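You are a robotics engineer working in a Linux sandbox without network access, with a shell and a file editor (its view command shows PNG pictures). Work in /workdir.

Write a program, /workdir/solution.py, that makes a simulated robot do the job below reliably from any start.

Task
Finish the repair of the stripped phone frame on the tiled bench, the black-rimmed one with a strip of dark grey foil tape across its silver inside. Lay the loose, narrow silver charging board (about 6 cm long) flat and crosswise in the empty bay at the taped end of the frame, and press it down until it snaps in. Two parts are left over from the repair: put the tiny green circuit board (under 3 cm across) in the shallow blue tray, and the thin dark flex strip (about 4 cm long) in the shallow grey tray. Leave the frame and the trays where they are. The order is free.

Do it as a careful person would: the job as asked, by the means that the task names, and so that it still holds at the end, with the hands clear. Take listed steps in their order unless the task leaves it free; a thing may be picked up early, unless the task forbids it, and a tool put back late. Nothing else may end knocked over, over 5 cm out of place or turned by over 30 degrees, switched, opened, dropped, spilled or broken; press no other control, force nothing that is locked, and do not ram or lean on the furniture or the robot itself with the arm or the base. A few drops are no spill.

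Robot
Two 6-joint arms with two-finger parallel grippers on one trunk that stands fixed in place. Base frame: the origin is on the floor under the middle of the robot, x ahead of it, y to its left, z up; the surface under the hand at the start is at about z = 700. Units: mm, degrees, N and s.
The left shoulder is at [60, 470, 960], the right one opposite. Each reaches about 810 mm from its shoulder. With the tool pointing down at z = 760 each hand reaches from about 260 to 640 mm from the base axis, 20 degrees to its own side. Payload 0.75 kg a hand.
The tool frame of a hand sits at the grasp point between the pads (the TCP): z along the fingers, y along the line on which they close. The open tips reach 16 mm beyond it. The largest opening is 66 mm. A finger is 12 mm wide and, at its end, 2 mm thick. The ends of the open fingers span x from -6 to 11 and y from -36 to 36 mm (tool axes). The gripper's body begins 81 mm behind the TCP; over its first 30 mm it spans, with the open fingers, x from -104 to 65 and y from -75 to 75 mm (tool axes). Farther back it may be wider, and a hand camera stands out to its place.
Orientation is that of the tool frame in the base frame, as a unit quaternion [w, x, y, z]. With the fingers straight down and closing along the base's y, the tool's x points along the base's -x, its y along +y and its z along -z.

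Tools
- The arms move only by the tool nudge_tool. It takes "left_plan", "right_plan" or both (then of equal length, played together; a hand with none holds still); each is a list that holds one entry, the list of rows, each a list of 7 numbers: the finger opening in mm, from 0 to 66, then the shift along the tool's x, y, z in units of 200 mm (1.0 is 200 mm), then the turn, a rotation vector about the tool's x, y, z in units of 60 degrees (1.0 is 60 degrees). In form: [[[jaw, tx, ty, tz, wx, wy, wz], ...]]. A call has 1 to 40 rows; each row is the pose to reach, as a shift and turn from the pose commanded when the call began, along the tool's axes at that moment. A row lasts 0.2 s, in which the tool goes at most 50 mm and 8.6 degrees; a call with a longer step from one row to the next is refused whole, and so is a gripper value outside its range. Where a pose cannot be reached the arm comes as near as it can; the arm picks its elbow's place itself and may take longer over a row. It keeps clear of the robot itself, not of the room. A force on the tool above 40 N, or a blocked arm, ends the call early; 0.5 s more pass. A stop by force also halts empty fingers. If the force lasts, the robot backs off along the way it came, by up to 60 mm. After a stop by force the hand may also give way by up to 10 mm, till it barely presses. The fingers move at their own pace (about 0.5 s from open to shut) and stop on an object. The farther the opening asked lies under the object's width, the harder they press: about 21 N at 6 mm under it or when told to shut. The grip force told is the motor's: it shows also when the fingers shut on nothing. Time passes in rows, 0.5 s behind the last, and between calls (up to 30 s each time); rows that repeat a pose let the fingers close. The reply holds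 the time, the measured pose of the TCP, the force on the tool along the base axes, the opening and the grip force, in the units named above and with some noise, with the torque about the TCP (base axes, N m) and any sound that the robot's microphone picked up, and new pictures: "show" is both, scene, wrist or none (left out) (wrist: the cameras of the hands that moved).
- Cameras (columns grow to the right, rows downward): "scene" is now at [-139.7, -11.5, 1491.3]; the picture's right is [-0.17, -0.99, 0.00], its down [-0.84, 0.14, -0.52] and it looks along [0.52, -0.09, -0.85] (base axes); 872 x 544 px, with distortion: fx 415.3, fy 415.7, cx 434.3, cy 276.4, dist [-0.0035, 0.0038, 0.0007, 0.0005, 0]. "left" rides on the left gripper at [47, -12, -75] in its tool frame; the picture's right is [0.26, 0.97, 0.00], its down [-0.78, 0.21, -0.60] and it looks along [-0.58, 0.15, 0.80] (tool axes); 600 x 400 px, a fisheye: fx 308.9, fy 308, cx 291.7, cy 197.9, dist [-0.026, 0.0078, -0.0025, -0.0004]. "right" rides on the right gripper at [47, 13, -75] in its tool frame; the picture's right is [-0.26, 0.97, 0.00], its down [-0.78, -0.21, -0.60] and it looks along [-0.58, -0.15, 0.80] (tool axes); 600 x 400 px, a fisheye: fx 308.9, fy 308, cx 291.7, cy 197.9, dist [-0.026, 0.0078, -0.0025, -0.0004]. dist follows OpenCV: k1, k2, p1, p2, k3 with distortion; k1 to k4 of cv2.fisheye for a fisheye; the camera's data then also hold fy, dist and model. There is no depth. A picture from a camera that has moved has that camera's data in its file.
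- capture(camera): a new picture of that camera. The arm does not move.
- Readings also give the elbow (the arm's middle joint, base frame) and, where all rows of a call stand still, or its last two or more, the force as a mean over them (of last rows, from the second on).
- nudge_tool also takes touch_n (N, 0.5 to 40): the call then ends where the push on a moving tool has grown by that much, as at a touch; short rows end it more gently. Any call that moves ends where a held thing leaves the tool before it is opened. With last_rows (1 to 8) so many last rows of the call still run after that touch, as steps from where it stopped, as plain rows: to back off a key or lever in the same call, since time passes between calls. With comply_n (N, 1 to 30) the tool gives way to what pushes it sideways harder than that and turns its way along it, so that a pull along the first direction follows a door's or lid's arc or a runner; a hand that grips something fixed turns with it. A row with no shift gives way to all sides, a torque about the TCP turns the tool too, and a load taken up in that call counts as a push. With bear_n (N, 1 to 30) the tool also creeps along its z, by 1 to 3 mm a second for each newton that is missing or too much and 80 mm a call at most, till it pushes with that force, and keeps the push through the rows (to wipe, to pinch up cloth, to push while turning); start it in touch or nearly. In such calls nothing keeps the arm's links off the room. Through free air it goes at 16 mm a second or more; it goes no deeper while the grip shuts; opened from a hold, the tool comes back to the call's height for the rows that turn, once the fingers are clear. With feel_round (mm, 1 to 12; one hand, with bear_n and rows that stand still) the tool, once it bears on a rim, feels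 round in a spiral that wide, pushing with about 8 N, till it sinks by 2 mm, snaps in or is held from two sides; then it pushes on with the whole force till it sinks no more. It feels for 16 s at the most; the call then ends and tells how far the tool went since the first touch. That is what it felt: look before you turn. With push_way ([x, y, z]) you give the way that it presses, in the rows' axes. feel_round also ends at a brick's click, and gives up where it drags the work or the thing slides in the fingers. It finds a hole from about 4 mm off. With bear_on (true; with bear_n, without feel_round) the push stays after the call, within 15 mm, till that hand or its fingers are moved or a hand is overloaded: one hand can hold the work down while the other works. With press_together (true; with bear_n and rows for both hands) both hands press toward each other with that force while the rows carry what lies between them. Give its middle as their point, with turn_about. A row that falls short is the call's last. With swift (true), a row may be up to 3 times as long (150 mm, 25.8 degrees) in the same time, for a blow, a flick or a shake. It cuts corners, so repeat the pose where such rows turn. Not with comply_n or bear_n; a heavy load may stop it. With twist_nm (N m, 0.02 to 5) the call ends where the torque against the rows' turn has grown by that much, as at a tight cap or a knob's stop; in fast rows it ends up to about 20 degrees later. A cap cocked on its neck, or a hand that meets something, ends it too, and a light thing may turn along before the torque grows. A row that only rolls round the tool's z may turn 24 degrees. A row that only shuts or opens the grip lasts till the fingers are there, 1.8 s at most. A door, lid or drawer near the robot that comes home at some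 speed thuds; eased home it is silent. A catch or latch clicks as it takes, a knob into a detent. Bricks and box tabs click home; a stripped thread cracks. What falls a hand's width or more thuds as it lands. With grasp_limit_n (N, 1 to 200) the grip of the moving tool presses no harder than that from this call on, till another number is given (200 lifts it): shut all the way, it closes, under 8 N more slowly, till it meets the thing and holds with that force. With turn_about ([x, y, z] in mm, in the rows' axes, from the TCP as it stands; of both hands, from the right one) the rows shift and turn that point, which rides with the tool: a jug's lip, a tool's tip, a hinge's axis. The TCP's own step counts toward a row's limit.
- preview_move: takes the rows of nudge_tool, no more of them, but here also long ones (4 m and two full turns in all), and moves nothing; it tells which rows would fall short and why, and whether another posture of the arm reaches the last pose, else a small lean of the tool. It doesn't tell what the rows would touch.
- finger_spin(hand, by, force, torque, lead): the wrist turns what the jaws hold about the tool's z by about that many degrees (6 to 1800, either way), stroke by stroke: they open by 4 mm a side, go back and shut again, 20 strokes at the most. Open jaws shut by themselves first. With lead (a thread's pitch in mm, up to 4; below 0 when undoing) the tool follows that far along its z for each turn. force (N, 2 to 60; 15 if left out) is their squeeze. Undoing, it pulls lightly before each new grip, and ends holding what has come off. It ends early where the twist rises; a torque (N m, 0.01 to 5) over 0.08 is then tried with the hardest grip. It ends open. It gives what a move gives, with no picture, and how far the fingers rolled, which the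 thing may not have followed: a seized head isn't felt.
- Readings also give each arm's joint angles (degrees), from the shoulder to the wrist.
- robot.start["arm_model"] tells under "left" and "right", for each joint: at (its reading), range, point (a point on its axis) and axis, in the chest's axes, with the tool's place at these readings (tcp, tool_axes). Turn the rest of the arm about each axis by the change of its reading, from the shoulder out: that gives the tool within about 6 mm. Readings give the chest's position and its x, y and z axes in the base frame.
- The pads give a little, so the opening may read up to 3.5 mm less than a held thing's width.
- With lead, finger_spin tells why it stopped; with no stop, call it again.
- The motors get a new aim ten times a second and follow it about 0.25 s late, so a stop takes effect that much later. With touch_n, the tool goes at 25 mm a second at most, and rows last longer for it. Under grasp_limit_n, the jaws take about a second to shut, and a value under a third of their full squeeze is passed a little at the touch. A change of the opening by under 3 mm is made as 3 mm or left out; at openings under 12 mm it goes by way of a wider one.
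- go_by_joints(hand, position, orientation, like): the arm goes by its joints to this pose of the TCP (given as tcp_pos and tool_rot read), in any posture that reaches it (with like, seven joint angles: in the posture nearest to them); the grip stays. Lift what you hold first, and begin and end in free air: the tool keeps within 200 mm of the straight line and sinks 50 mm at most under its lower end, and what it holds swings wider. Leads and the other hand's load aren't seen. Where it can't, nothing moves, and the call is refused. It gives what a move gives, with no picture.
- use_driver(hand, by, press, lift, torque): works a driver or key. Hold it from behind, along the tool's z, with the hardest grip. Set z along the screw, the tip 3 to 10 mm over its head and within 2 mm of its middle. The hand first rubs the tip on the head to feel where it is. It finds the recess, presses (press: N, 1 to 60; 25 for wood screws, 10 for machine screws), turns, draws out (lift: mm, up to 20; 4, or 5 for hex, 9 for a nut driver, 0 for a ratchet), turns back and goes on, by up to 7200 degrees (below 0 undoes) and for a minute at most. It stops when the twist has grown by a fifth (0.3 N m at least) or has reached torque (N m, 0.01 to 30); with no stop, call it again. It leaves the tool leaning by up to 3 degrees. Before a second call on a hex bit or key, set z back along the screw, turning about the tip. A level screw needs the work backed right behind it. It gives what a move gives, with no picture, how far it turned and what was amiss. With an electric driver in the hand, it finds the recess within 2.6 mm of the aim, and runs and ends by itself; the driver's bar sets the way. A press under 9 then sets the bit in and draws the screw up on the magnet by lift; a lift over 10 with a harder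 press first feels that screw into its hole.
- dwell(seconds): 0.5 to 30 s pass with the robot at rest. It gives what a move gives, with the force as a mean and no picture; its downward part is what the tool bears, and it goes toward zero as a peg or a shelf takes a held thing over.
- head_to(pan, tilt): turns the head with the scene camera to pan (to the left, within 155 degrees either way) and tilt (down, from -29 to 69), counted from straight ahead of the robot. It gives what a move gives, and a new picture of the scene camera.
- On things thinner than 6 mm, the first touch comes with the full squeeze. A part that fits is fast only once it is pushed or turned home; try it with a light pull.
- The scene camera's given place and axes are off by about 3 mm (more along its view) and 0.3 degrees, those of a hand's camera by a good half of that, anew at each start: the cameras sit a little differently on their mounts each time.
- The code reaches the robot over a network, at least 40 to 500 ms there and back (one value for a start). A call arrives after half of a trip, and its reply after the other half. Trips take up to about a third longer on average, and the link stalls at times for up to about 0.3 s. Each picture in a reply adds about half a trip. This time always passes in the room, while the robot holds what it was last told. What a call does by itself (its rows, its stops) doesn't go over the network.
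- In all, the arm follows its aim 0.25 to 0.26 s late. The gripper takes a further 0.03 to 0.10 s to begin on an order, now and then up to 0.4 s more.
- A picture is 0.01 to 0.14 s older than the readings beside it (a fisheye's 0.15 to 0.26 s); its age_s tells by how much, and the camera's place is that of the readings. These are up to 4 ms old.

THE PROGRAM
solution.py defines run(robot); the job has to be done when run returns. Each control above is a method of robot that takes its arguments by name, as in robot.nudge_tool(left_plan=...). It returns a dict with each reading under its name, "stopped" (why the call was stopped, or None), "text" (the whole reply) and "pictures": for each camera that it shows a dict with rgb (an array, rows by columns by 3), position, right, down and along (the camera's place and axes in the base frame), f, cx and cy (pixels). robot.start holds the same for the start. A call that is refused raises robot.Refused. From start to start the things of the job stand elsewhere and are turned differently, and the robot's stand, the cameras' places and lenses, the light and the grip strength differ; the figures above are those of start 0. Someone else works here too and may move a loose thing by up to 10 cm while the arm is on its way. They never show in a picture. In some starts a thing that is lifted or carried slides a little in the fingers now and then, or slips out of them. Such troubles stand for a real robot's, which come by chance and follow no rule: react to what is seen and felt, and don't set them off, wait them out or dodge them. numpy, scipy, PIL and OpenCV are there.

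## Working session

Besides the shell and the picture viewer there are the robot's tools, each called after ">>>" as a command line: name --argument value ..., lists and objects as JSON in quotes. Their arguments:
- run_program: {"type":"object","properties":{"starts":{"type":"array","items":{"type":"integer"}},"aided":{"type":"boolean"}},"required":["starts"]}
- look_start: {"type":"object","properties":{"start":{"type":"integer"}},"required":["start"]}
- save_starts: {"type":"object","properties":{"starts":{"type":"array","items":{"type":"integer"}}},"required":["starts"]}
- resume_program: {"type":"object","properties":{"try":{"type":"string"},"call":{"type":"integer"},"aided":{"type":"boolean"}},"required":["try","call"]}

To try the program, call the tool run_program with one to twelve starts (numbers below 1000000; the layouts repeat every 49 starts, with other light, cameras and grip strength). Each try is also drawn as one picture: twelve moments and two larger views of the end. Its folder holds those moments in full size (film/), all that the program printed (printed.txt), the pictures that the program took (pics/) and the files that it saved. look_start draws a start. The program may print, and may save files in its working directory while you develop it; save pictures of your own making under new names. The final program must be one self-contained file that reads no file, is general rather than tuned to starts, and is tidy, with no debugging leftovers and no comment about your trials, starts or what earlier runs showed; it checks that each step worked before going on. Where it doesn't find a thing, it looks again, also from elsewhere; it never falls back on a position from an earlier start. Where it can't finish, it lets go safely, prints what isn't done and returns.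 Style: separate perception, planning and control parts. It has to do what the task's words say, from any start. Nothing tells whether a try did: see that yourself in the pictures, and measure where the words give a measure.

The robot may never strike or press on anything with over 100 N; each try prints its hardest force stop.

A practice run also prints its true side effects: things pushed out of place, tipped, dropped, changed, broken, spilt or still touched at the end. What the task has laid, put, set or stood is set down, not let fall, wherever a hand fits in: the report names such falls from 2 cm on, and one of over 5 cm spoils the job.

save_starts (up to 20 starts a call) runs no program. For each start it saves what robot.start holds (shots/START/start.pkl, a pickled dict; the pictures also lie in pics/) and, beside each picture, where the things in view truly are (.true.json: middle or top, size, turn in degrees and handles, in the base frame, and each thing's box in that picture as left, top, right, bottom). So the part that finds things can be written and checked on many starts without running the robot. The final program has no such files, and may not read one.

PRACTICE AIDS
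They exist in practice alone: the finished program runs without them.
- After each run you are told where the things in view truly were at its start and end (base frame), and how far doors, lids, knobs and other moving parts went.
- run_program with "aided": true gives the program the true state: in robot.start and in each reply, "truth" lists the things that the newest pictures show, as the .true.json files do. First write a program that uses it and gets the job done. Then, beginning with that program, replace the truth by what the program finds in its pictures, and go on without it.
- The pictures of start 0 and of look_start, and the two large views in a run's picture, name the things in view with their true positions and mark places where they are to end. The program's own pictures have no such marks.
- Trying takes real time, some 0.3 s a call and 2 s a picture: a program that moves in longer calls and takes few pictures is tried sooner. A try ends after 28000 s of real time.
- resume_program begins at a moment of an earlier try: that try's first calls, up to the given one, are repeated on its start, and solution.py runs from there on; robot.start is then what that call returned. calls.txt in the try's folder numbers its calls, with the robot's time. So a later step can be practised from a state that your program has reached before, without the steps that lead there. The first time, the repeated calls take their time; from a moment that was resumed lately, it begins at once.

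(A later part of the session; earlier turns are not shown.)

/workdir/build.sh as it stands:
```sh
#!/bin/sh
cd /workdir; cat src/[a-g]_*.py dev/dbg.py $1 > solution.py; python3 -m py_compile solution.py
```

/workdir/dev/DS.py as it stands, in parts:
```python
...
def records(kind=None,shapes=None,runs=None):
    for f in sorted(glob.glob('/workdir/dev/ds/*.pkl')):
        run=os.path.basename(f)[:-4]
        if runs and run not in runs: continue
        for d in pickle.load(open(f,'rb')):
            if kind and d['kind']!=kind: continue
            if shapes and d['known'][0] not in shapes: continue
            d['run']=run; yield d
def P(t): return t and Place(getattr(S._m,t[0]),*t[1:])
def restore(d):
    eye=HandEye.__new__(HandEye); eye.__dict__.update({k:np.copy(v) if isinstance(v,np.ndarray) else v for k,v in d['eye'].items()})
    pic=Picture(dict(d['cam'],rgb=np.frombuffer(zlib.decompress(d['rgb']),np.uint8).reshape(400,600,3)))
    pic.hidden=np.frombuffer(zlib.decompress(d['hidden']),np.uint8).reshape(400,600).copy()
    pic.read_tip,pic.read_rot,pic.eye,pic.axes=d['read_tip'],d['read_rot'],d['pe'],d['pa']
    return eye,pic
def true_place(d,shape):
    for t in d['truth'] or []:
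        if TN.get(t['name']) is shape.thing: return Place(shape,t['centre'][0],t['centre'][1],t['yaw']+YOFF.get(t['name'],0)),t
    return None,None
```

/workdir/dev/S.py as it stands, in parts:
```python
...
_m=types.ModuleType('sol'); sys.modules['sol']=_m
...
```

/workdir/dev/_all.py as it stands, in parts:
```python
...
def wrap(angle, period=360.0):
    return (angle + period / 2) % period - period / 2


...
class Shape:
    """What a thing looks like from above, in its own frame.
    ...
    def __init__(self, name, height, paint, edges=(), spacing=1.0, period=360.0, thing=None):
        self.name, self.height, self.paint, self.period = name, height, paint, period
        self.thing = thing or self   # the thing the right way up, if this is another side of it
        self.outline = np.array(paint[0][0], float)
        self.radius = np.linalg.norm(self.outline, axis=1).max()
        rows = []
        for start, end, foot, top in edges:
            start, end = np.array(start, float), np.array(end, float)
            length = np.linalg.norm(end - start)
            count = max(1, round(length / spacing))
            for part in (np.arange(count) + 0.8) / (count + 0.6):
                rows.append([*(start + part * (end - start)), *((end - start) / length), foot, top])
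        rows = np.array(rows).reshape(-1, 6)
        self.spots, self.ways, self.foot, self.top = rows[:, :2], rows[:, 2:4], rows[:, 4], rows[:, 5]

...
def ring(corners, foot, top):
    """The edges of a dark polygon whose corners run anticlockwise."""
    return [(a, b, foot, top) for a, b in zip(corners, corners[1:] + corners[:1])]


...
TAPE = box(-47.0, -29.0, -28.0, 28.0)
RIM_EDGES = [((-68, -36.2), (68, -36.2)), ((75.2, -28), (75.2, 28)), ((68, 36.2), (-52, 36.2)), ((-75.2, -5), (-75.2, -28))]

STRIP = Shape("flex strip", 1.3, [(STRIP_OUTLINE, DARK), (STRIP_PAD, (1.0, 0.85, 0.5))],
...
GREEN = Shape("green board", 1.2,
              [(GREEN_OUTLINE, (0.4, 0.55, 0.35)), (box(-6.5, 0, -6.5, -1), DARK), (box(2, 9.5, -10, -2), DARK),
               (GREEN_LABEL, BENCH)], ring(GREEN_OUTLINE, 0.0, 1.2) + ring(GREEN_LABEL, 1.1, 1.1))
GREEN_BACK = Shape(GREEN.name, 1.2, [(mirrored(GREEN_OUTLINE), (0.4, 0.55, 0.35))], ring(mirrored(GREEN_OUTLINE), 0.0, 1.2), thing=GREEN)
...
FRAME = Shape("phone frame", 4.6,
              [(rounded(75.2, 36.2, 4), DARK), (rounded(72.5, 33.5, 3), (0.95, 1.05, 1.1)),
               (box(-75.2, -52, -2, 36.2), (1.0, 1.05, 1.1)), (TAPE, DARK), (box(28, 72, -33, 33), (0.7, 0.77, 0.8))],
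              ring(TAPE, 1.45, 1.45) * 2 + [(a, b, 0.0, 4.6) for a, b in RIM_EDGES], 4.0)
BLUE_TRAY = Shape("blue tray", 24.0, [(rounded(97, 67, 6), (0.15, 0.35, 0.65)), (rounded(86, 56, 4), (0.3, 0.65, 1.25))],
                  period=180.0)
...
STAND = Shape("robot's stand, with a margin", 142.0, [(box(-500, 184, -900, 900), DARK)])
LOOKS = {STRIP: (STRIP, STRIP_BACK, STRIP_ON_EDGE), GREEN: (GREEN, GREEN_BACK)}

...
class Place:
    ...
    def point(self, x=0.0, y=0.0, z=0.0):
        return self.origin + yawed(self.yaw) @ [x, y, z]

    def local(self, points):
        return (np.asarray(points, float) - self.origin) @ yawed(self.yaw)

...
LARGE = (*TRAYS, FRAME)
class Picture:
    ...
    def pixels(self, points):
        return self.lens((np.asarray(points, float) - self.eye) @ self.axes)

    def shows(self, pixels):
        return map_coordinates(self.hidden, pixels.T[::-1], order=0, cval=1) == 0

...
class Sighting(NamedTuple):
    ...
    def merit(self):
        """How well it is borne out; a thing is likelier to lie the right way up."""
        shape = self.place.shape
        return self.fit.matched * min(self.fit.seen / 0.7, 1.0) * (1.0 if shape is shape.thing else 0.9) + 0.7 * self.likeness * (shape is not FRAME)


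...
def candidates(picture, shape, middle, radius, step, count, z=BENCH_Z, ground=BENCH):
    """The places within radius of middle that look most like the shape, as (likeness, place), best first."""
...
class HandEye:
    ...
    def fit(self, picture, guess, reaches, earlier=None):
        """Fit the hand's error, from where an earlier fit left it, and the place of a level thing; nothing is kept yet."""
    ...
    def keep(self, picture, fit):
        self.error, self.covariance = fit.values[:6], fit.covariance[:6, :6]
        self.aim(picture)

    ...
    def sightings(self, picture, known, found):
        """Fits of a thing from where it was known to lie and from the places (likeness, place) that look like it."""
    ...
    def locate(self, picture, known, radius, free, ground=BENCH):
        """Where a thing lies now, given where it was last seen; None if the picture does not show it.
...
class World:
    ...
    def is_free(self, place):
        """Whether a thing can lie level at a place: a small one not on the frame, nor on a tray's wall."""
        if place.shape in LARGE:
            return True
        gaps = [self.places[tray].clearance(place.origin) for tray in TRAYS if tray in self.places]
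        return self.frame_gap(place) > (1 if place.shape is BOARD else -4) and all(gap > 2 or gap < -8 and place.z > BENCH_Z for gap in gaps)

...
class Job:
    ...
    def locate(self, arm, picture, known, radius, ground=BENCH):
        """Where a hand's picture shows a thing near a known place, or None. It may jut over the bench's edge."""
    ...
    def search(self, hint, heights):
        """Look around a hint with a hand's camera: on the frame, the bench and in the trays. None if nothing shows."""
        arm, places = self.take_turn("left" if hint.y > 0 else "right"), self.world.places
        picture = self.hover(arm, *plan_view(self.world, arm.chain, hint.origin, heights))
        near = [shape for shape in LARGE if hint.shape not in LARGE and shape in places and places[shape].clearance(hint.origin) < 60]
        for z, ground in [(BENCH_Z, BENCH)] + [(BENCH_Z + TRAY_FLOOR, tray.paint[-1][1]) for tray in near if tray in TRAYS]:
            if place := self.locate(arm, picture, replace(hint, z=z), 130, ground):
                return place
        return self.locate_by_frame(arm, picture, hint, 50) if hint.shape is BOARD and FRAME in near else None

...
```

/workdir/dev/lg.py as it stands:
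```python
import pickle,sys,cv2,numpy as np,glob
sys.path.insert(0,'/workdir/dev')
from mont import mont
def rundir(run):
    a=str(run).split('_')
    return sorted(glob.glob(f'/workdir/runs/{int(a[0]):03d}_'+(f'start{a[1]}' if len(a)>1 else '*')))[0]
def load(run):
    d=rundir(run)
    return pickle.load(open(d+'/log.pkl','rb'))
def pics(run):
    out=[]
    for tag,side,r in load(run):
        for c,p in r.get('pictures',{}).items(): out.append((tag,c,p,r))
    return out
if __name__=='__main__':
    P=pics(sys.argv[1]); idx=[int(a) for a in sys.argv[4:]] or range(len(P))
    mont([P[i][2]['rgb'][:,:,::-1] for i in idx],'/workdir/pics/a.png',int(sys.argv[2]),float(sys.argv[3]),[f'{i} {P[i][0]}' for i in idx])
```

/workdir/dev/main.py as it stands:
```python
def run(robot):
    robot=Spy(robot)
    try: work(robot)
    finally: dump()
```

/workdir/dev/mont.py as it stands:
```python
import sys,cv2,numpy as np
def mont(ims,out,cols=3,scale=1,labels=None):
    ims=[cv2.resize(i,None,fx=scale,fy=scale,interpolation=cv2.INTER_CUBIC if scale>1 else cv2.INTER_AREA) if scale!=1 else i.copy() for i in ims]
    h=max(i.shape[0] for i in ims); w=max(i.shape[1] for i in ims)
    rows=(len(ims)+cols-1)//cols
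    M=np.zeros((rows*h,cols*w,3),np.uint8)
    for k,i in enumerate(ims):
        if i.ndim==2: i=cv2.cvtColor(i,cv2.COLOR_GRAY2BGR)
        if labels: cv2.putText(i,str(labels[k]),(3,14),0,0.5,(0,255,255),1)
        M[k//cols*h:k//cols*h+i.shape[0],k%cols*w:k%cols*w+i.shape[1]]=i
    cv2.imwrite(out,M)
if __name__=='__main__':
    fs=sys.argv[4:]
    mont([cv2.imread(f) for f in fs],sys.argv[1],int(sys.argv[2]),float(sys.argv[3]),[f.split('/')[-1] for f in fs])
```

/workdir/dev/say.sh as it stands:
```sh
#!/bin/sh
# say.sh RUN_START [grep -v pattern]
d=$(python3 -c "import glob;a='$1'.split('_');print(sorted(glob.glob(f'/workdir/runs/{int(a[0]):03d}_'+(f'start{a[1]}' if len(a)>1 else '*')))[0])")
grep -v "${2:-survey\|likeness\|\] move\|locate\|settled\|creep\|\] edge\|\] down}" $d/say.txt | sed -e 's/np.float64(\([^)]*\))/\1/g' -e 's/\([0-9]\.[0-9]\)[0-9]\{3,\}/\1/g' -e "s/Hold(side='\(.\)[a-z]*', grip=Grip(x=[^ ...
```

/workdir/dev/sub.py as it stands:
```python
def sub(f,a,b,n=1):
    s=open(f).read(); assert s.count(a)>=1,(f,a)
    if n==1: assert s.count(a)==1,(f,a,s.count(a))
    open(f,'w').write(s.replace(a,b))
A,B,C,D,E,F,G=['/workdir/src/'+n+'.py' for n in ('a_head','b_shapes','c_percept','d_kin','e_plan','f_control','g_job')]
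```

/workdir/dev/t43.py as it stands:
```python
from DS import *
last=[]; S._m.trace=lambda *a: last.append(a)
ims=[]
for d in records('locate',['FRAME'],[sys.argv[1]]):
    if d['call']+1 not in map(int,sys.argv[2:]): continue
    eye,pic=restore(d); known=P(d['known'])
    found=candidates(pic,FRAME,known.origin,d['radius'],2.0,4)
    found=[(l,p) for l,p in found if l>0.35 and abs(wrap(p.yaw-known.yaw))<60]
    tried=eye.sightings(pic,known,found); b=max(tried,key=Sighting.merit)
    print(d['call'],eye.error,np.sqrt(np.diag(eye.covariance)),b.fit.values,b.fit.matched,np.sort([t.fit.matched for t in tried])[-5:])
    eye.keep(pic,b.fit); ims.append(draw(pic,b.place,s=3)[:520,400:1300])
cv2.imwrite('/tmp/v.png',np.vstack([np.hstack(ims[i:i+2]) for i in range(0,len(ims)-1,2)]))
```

```bash
cd /workdir; sed -i 's/^grep -v "${2:-.*}" \$d/grep -Ev "${2:-survey|likeness|\\] move|locate|settled|creep|\\] edge|\\] down|merit}" $d/' dev/say.sh; cat dev/say.sh | sed -n 4p | cut -c1-140; cd dev; cat DS.py | head -60; python3 t43.py 48_32 42 89 130 200 205 210 | cut -c1-250
```

```text
grep -Ev "${2:-survey|likeness|\] move|locate|settled|creep|\] edge|\] down|merit}" $d/say.txt | sed -e 's/np.float64(\([^)]*\))/\1/g' -e 's
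# recorded sightings -> (eye, picture) for the current sources
from S import *
import S,zlib,glob,os
def records(kind=None,shapes=None,runs=None):
    for f in sorted(glob.glob('/workdir/dev/ds/*.pkl')):
        run=os.path.basename(f)[:-4]
        if runs and run not in runs: continue
        for d in pickle.load(open(f,'rb')):
            if kind and d['kind']!=kind: continue
            if shapes and d['known'][0] not in shapes: continue
            d['run']=run; yield d
def P(t): return t and Place(getattr(S._m,t[0]),*t[1:])
def restore(d):
    eye=HandEye.__new__(HandEye); eye.__dict__.update({k:np.copy(v) if isinstance(v,np.ndarray) else v for k,v in d['eye'].items()})
    pic=Picture(dict(d['cam'],rgb=np.frombuffer(zlib.decompress(d['rgb']),np.uint8).reshape(400,600,3)))
    pic.hidden=np.frombuffer(zlib.decompress(d['hidden']),np.uint8).reshape(400,600).copy()
    pic.read_tip,pic.read_rot,pic.eye,pic.axes=d['read_tip'],d['read_rot'],d['pe'],d['pa']
    return eye,pic
def true_place(d,shape):
    for t in d['truth'] or []:
        if TN.get(t['name']) is shape.thing: return Place(shape,t['centre'][0],t['centre'][1],t['yaw']+YOFF.get(t['name'],0)),t
    return None,None
41 [-0.03 -0.15  5.23  2.61 -1.19 -0.1 ] [1.06 1.06 4.47 1.79 1.78 2.23] [ -0.02  -0.19   0.14   2.22   0.2    0.12 393.19 -76.67 168.97] 0.6736842105263158 [0.56 0.62 0.66 0.66 0.67]
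88 [ 0.   -0.27  5.23  2.53 -1.36 -0.74] [1.11 1.11 4.53 1.81 1.82 2.04] [  0.04  -0.3    1.51   1.32   1.    -0.67 395.21 -75.96 168.58] 0.5894736842105263 [0.53 0.55 0.55 0.59 0.59]
129 [-0.02 -0.34  5.35  2.85 -1.12 -1.03] [1.15 1.15 4.54 1.81 1.82 1.97] [ -0.04  -0.31   5.73   1.47   0.05  -1.11 405.6  -76.65 167.87] 0.5612244897959183 [0.51 0.52 0.53 0.55 0.56]
204 [ 0.11 -0.33  1.04  2.15 -0.64 -1.42] [1.17 1.17 0.9  0.84 0.59 1.78] [  0.11  -0.33   0.94   2.08  -0.5   -1.52 390.66 -75.44 167.69] 0.9052631578947369 [0.84 0.85 0.91]
```

View /tmp/v.png

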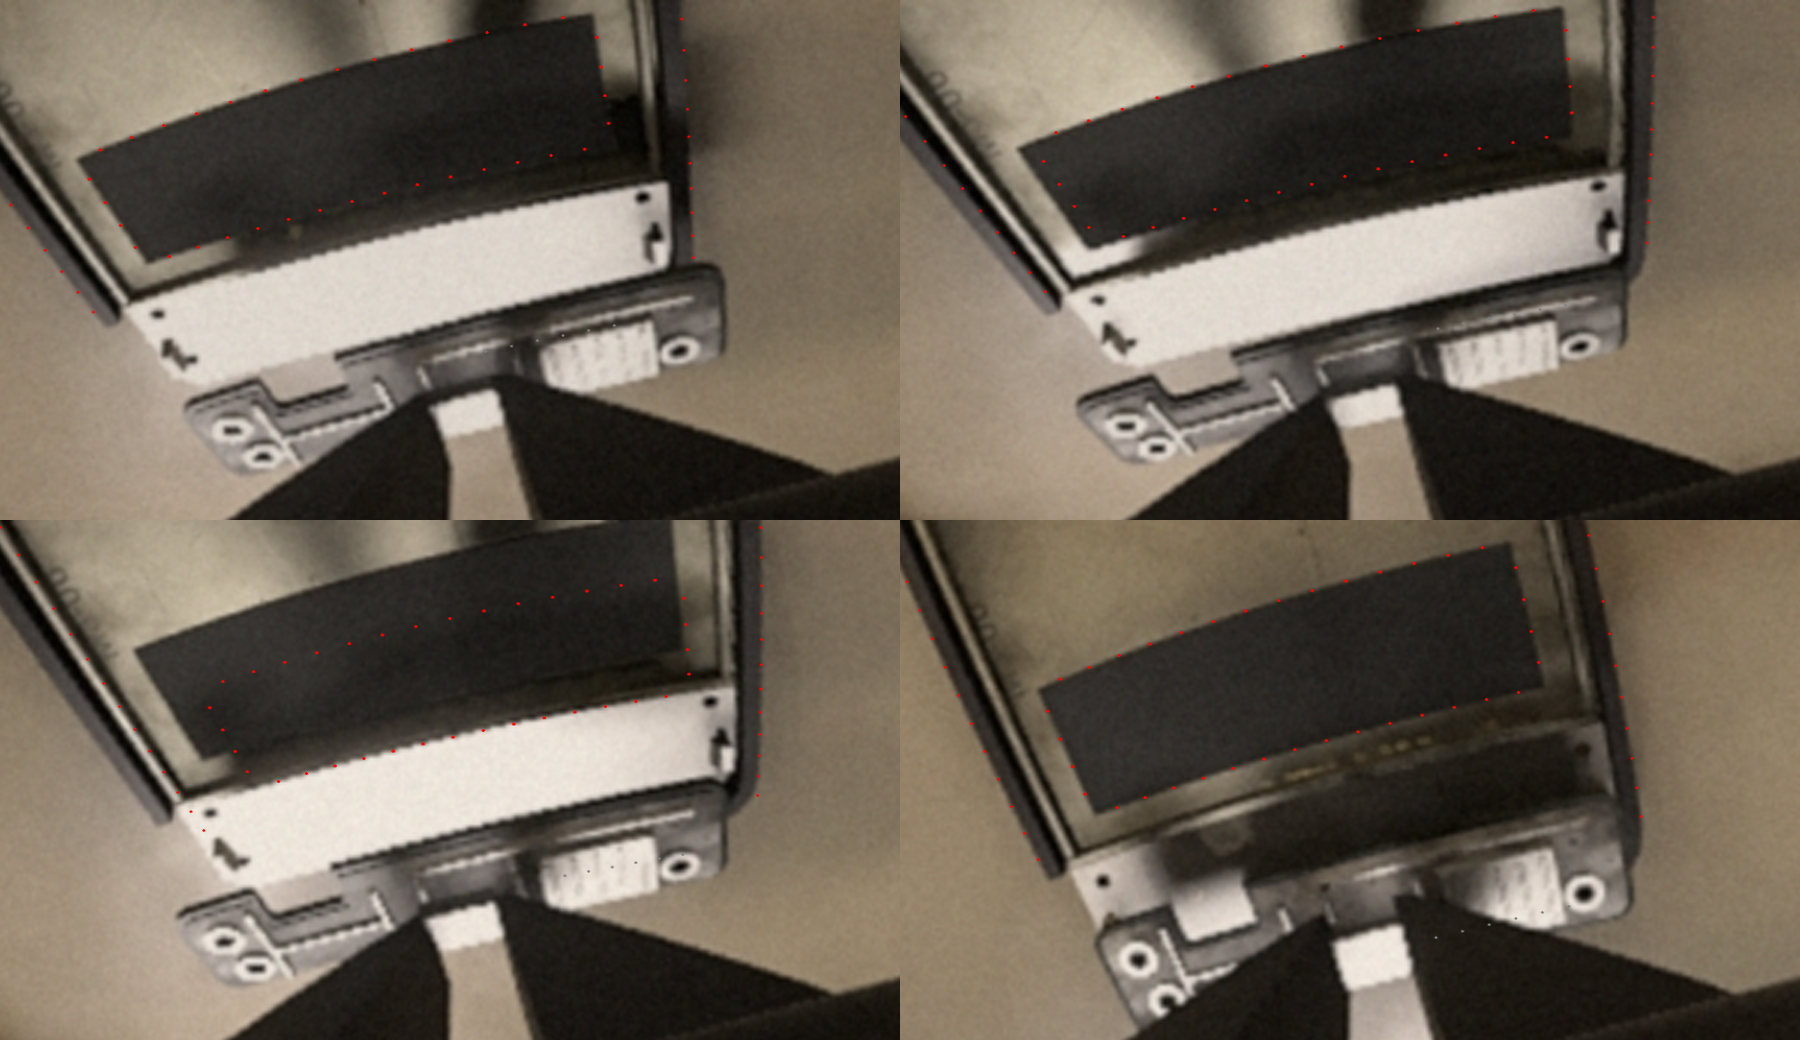

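```bash
cd /workdir; rm -rf src_v4; cp -r src src_v4; cd dev; cat > t44.py <<'E'
# where is the bay's boundary in frame axes?
from DS import *
S._m.trace=lambda *a: None
from scipy.ndimage import map_coordinates
n=0
for d in records('locate',['FRAME']):
    if d['got'] is None and not (d['run']=='48_32' and d['call']==41): continue
    eye,pic=restore(d); known=P(d['known'])
    if pic.eye[2]>830: continue
    n+=1
    if n%7 and d['run']!='48_32': continue
    found=candidates(pic,FRAME,known.origin,d['radius'],2.0,4)
    found=[(l,p) for l,p in found if l>0.35 and abs(wrap(p.yaw-known.yaw))<60]
    b=max(eye.sightings(pic,known,found),key=Sighting.merit); eye.keep(pic,b.fit)
    xs=np.arange(-58,-43,0.25); ys=np.arange(-24,25,3.0)
    pts=np.array([[b.place.point(x,y,1.45) for x in xs] for y in ys]); px=pic.pixels(pts)
    g=map_coordinates(pic.grey,[px[...,1],px[...,0]],order=1); vis=pic.shows(px.reshape(-1,2)).reshape(g.shape).all(1)
    if vis.sum()<5: continue
    sl=np.median(g[vis,:-2]-g[vis,2:],0); x=xs[1:-1]
    m=x<-49.5
    print(d['run'],d['call'],'m%.2f'%b.fit.matched,'bay edge',x[m][sl[m].argmax()],round(sl[m].max()),'rev',x[m][sl[m].argmin()],round(sl[m].min()),'tape',x[~m][sl[~m].argmax()],round(sl[~m].max()))
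E
timeout 560 python3 t44.py | tail -40
```

```text
37_7 66 m0.87 bay edge -50.75 31 rev -52.5 -25 tape -47.0 32
37_8 90 m0.91 bay edge -55.0 22 rev -51.75 -9 tape -47.0 19
38_15 97 m0.82 bay edge -55.75 20 rev -52.25 -8 tape -47.0 14
38_17 70 m0.77 bay edge -52.0 29 rev -50.25 -24 tape -47.0 24
38_18 27 m0.92 bay edge -51.5 22 rev -50.5 -16 tape -47.0 23
38_18 97 m0.92 bay edge -56.0 28 rev -54.5 -34 tape -47.0 25
38_49 58 m0.91 bay edge -55.5 31 rev -52.0 -22 tape -47.0 28
38_9 47 m0.86 bay edge -50.75 21 rev -52.25 -22 tape -47.0 12
38_9 280 m0.85 bay edge -55.0 17 rev -51.75 -30 tape -47.0 29
41_1 181 m0.78 bay edge -53.25 42 rev -50.5 -61 tape -47.0 49
41_17 98 m0.88 bay edge -56.0 28 rev -54.5 -23 tape -47.0 28
41_3 52 m0.96 bay edge -50.75 27 rev -52.5 -29 tape -47.0 25
41_6 51 m0.87 bay edge -51.0 9 rev -52.75 -9 tape -47.0 21
48_32 41 m0.67 bay edge -54.0 51 rev -57.0 0 tape -49.25 3
48_32 202 m0.90 bay edge -52.75 50 rev -50.5 -7 tape -47.0 16
48_32 204 m0.91 bay edge -51.5 7 rev -50.75 -11 tape -47.0 17
48_32 219 m0.83 bay edge -51.5 56 rev -54.5 -38 tape -47.0 38
```

```bash
cd /workdir/dev; python3 - <<'E'
from sub import *
sub(B,'''RIM_EDGES = [((-68, -36.2), (68, -36.2)), ((75.2, -28), (75.2, 28)), ((68, 36.2), (-52, 36.2)), ((-75.2, -5), (-75.2, -28))]
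''','''TAPE_EDGES, BAY_EDGE = ring(TAPE, 1.45, 1.45), ((-54, 28), (-54, -28), 1.45, 1.45)
RIM_EDGES = [((-68, -36.2), (68, -36.2), 0.0, 4.6), ((75.2, -28), (75.2, 28), 0.0, 4.6),
             ((68, 36.2), (-52, 36.2), 0.0, 4.6), ((-75.2, -5), (-75.2, -28), 0.0, 4.6)]
''')
sub(B,'''              ring(TAPE, 1.45, 1.45) * 2 + [(a, b, 0.0, 4.6) for a, b in RIM_EDGES], 4.0)
''','''              2 * TAPE_EDGES + RIM_EDGES, 4.0)
# The metal between the tape and the bay may mirror the dark hand, and then looks like more of the tape.
FRAME_DARKENED = Shape(FRAME.name, 4.6, FRAME.paint, 2 * (TAPE_EDGES[:3] + [BAY_EDGE]) + RIM_EDGES, 4.0, thing=FRAME)
''')
sub(B,'GREEN: (GREEN, GREEN_BACK)}','GREEN: (GREEN, GREEN_BACK), FRAME: (FRAME, FRAME_DARKENED)}')
sub(B,'   # the thing the right way up, if this is another side of it','   # the thing as it mostly looks, if this is another look of it')
sub(C,'0.7 * self.likeness * (shape is not FRAME)','0.7 * self.likeness * (shape.thing is not FRAME)')
sub(C,'a thing is likelier to lie the right way up','a thing is likelier to have its usual look')
sub(E,'        if place.shape in LARGE:\n            return True','        if place.shape.thing in LARGE:\n            return True')
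sub(G,'''near = [shape for shape in LARGE if hint.shape not in LARGE and''','''near = [shape for shape in LARGE if hint.shape.thing not in LARGE and''')
E
cd ..; grep -n "LARGE\|is FRAME\|is not FRAME\|\.shape is" src/*.py | cut -c1-190; cat dev/S.py | head -30; ls -la /tmp/t42.pkl
```

```text
src/c_percept.py:28:LARGE = (*TRAYS, FRAME)
src/c_percept.py:133:        return self.fit.matched * min(self.fit.seen / 0.7, 1.0) * (1.0 if shape is shape.thing else 0.9) + 0.7 * self.likeness * (shape.thing is not FRAME)
src/c_percept.py:363:            if thing is FRAME and tried[-1].fit.matched > 0.82:
src/c_percept.py:386:        if credible and fit.matched > sign.matched and fit.seen > (0.3 if thing is FRAME else 0.4) and (thing is not BOARD or free(place)):
src/c_percept.py:474:    for shape in (*LARGE, GREEN, STRIP, BOARD):
src/c_percept.py:476:        found = candidates(picture, shape, WORK_MIDDLE, WORK_RADIUS, sign.far_step, 3 if shape in LARGE else 12)
src/c_percept.py:477:        taken = [places[0] for other, places in likely.items() if places and other in LARGE]
src/c_percept.py:482:                         and (shape in LARGE or lies_free(picture, place))][:3]
src/e_plan.py:120:        if place.shape.thing in LARGE:
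src/e_plan.py:123:        return self.frame_gap(place) > (1 if place.shape is BOARD else -4) and all(gap > 2 or gap < -8 and place.z > BENCH_Z for gap in gaps)
src/g_job.py:70:            if places and (shape in LARGE or shape not in self.world.places):
src/g_job.py:119:        near = [shape for shape in LARGE if hint.shape.thing not in LARGE and shape in places and places[shape].clearance(hint.origin) < 60]
src/g_job.py:123:        return self.locate_by_frame(arm, picture, hint, 50) if hint.shape is BOARD and FRAME in near else None
src/g_job.py:129:            if place and shape not in LARGE:
src/g_job.py:143:                nearest = min([self.world.places[shape].x - 40 for shape in LARGE if shape in self.world.places] + [400.0])
src/g_job.py:269:            if seen.shape is not place.shape or not is_near(seen, place, 8, 12):
# offline access to the sources
import sys,glob,pickle
sys.path.insert(0,'/workdir/dev')
import types
_m=types.ModuleType('sol'); sys.modules['sol']=_m
_src=''.join(open(f).read() for f in sorted(glob.glob('/workdir/src/[a-z]_*.py')))
exec(compile(_src,'/workdir/dev/_all.py','exec'),_m.__dict__); open('/workdir/dev/_all.py','w').write(_src)
_m.trace=lambda *a:None
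from sol import *
from lg import load,rundir,pics
from mont import mont
np.set_printoptions(precision=2,suppress=True,linewidth=220)
def truth(r,name):
    for t in r.get('truth',[]):
        if t['name']==name: return t
def draw(pic,place,col=(0,0,255),im=None,s=1):
    if im is None: im=cv2.resize(pic.rgb[:,:,::-1],None,fx=s,fy=s,interpolation=cv2.INTER_CUBIC)
    pts,_=place.shape.edges(place.local(pic.eye))
    px=pic.pixels(pts@yawed(place.yaw).T+place.origin)
    for p,ok in zip(px,pic.shows(px)):
        cv2.circle(im,tuple((((p+0.5)*s-0.5)*16).astype(int)),12,col if ok else (128,128,128),-1,cv2.LINE_AA,4)
    return im
import json
TN={'black flex strip':STRIP,'small circuit board':GREEN,'charging board':BOARD,'stripped phone frame':FRAME,'blue board tray':BLUE_TRAY,'grey scrap tray':GREY_TRAY}
YOFF={'black flex strip':-22,'small circuit board':-6,'charging board':90}
def shot(s):
    T={}
    for f in glob.glob(f'/workdir/shots/{s}/pics/*.true.json'):
        d=json.load(open(f)); d=d if isinstance(d,list) else d.get('things',d)
        for t in d: T[t['name']]=tls: cannot access '/tmp/t42.pkl': No such file or directory
```

```bash
cd /workdir/dev; cat > t45.py <<'E'
# frame sightings where the second look is tried
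from DS import *
last=[]
S._m.trace=lambda *a: last.append(a) if a[0]=='locate' else None
n=0
for d in records('locate',['FRAME','FRAME_DARKENED'],sys.argv[1:]):
    eye,pic=restore(d); known=P(d['known']); got=P(d['got']); last.clear(); n+=1
    q=eye.locate(pic,known,d['radius'],lambda p:d['radius']==130 or abs(wrap(p.yaw-known.yaw))<60)
    if len(last)>1:
        T=true_place(d,FRAME)[0]; a,b=last
        print(d['run'],d['call'],'r',d['radius'],'h%.0f'%(pic.eye[2]-700),'first m%.2f seen %.2f'%(a[8],a[6]),'-> v',b[1],'m%.2f'%b[8],'shift',a[2].local(b[2].origin)[:2].round(1),'true',T and T.local(b[2].origin)[:2].round(1),'' if q else 'LOST',flush=True)
print(n)
E
timeout 570 python3 t45.py
```

```text
38_17 76 r 25 h103 first m0.76 seen 0.38 -> v 0 m0.76 shift [0. 0.] true [-3.4 -3. ] 
41_1 216 r 25 h97 first m0.74 seen 0.72 -> v 0 m0.74 shift [0. 0.] true [-0.2  0.9] 
41_14 147 r 110 h97 first m0.76 seen 0.45 -> v 0 m0.76 shift [0. 0.] true [ 1.6 -6.9] 
48_32 41 r 110 h84 first m0.67 seen 0.61 -> v 1 m0.85 shift [-0.1  0.5] true [-7.  4.] 
48_32 88 r 110 h81 first m0.59 seen 0.61 -> v 1 m0.78 shift [0.6 1.3] true [-8.1  3.8] 
48_32 129 r 110 h87 first m0.56 seen 0.63 -> v 1 m0.75 shift [11.4  1.7] true [-7.7  2.6] 
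234
```

```bash
cd /workdir; ./build.sh dev/main.py
```

```text
(no output)
```

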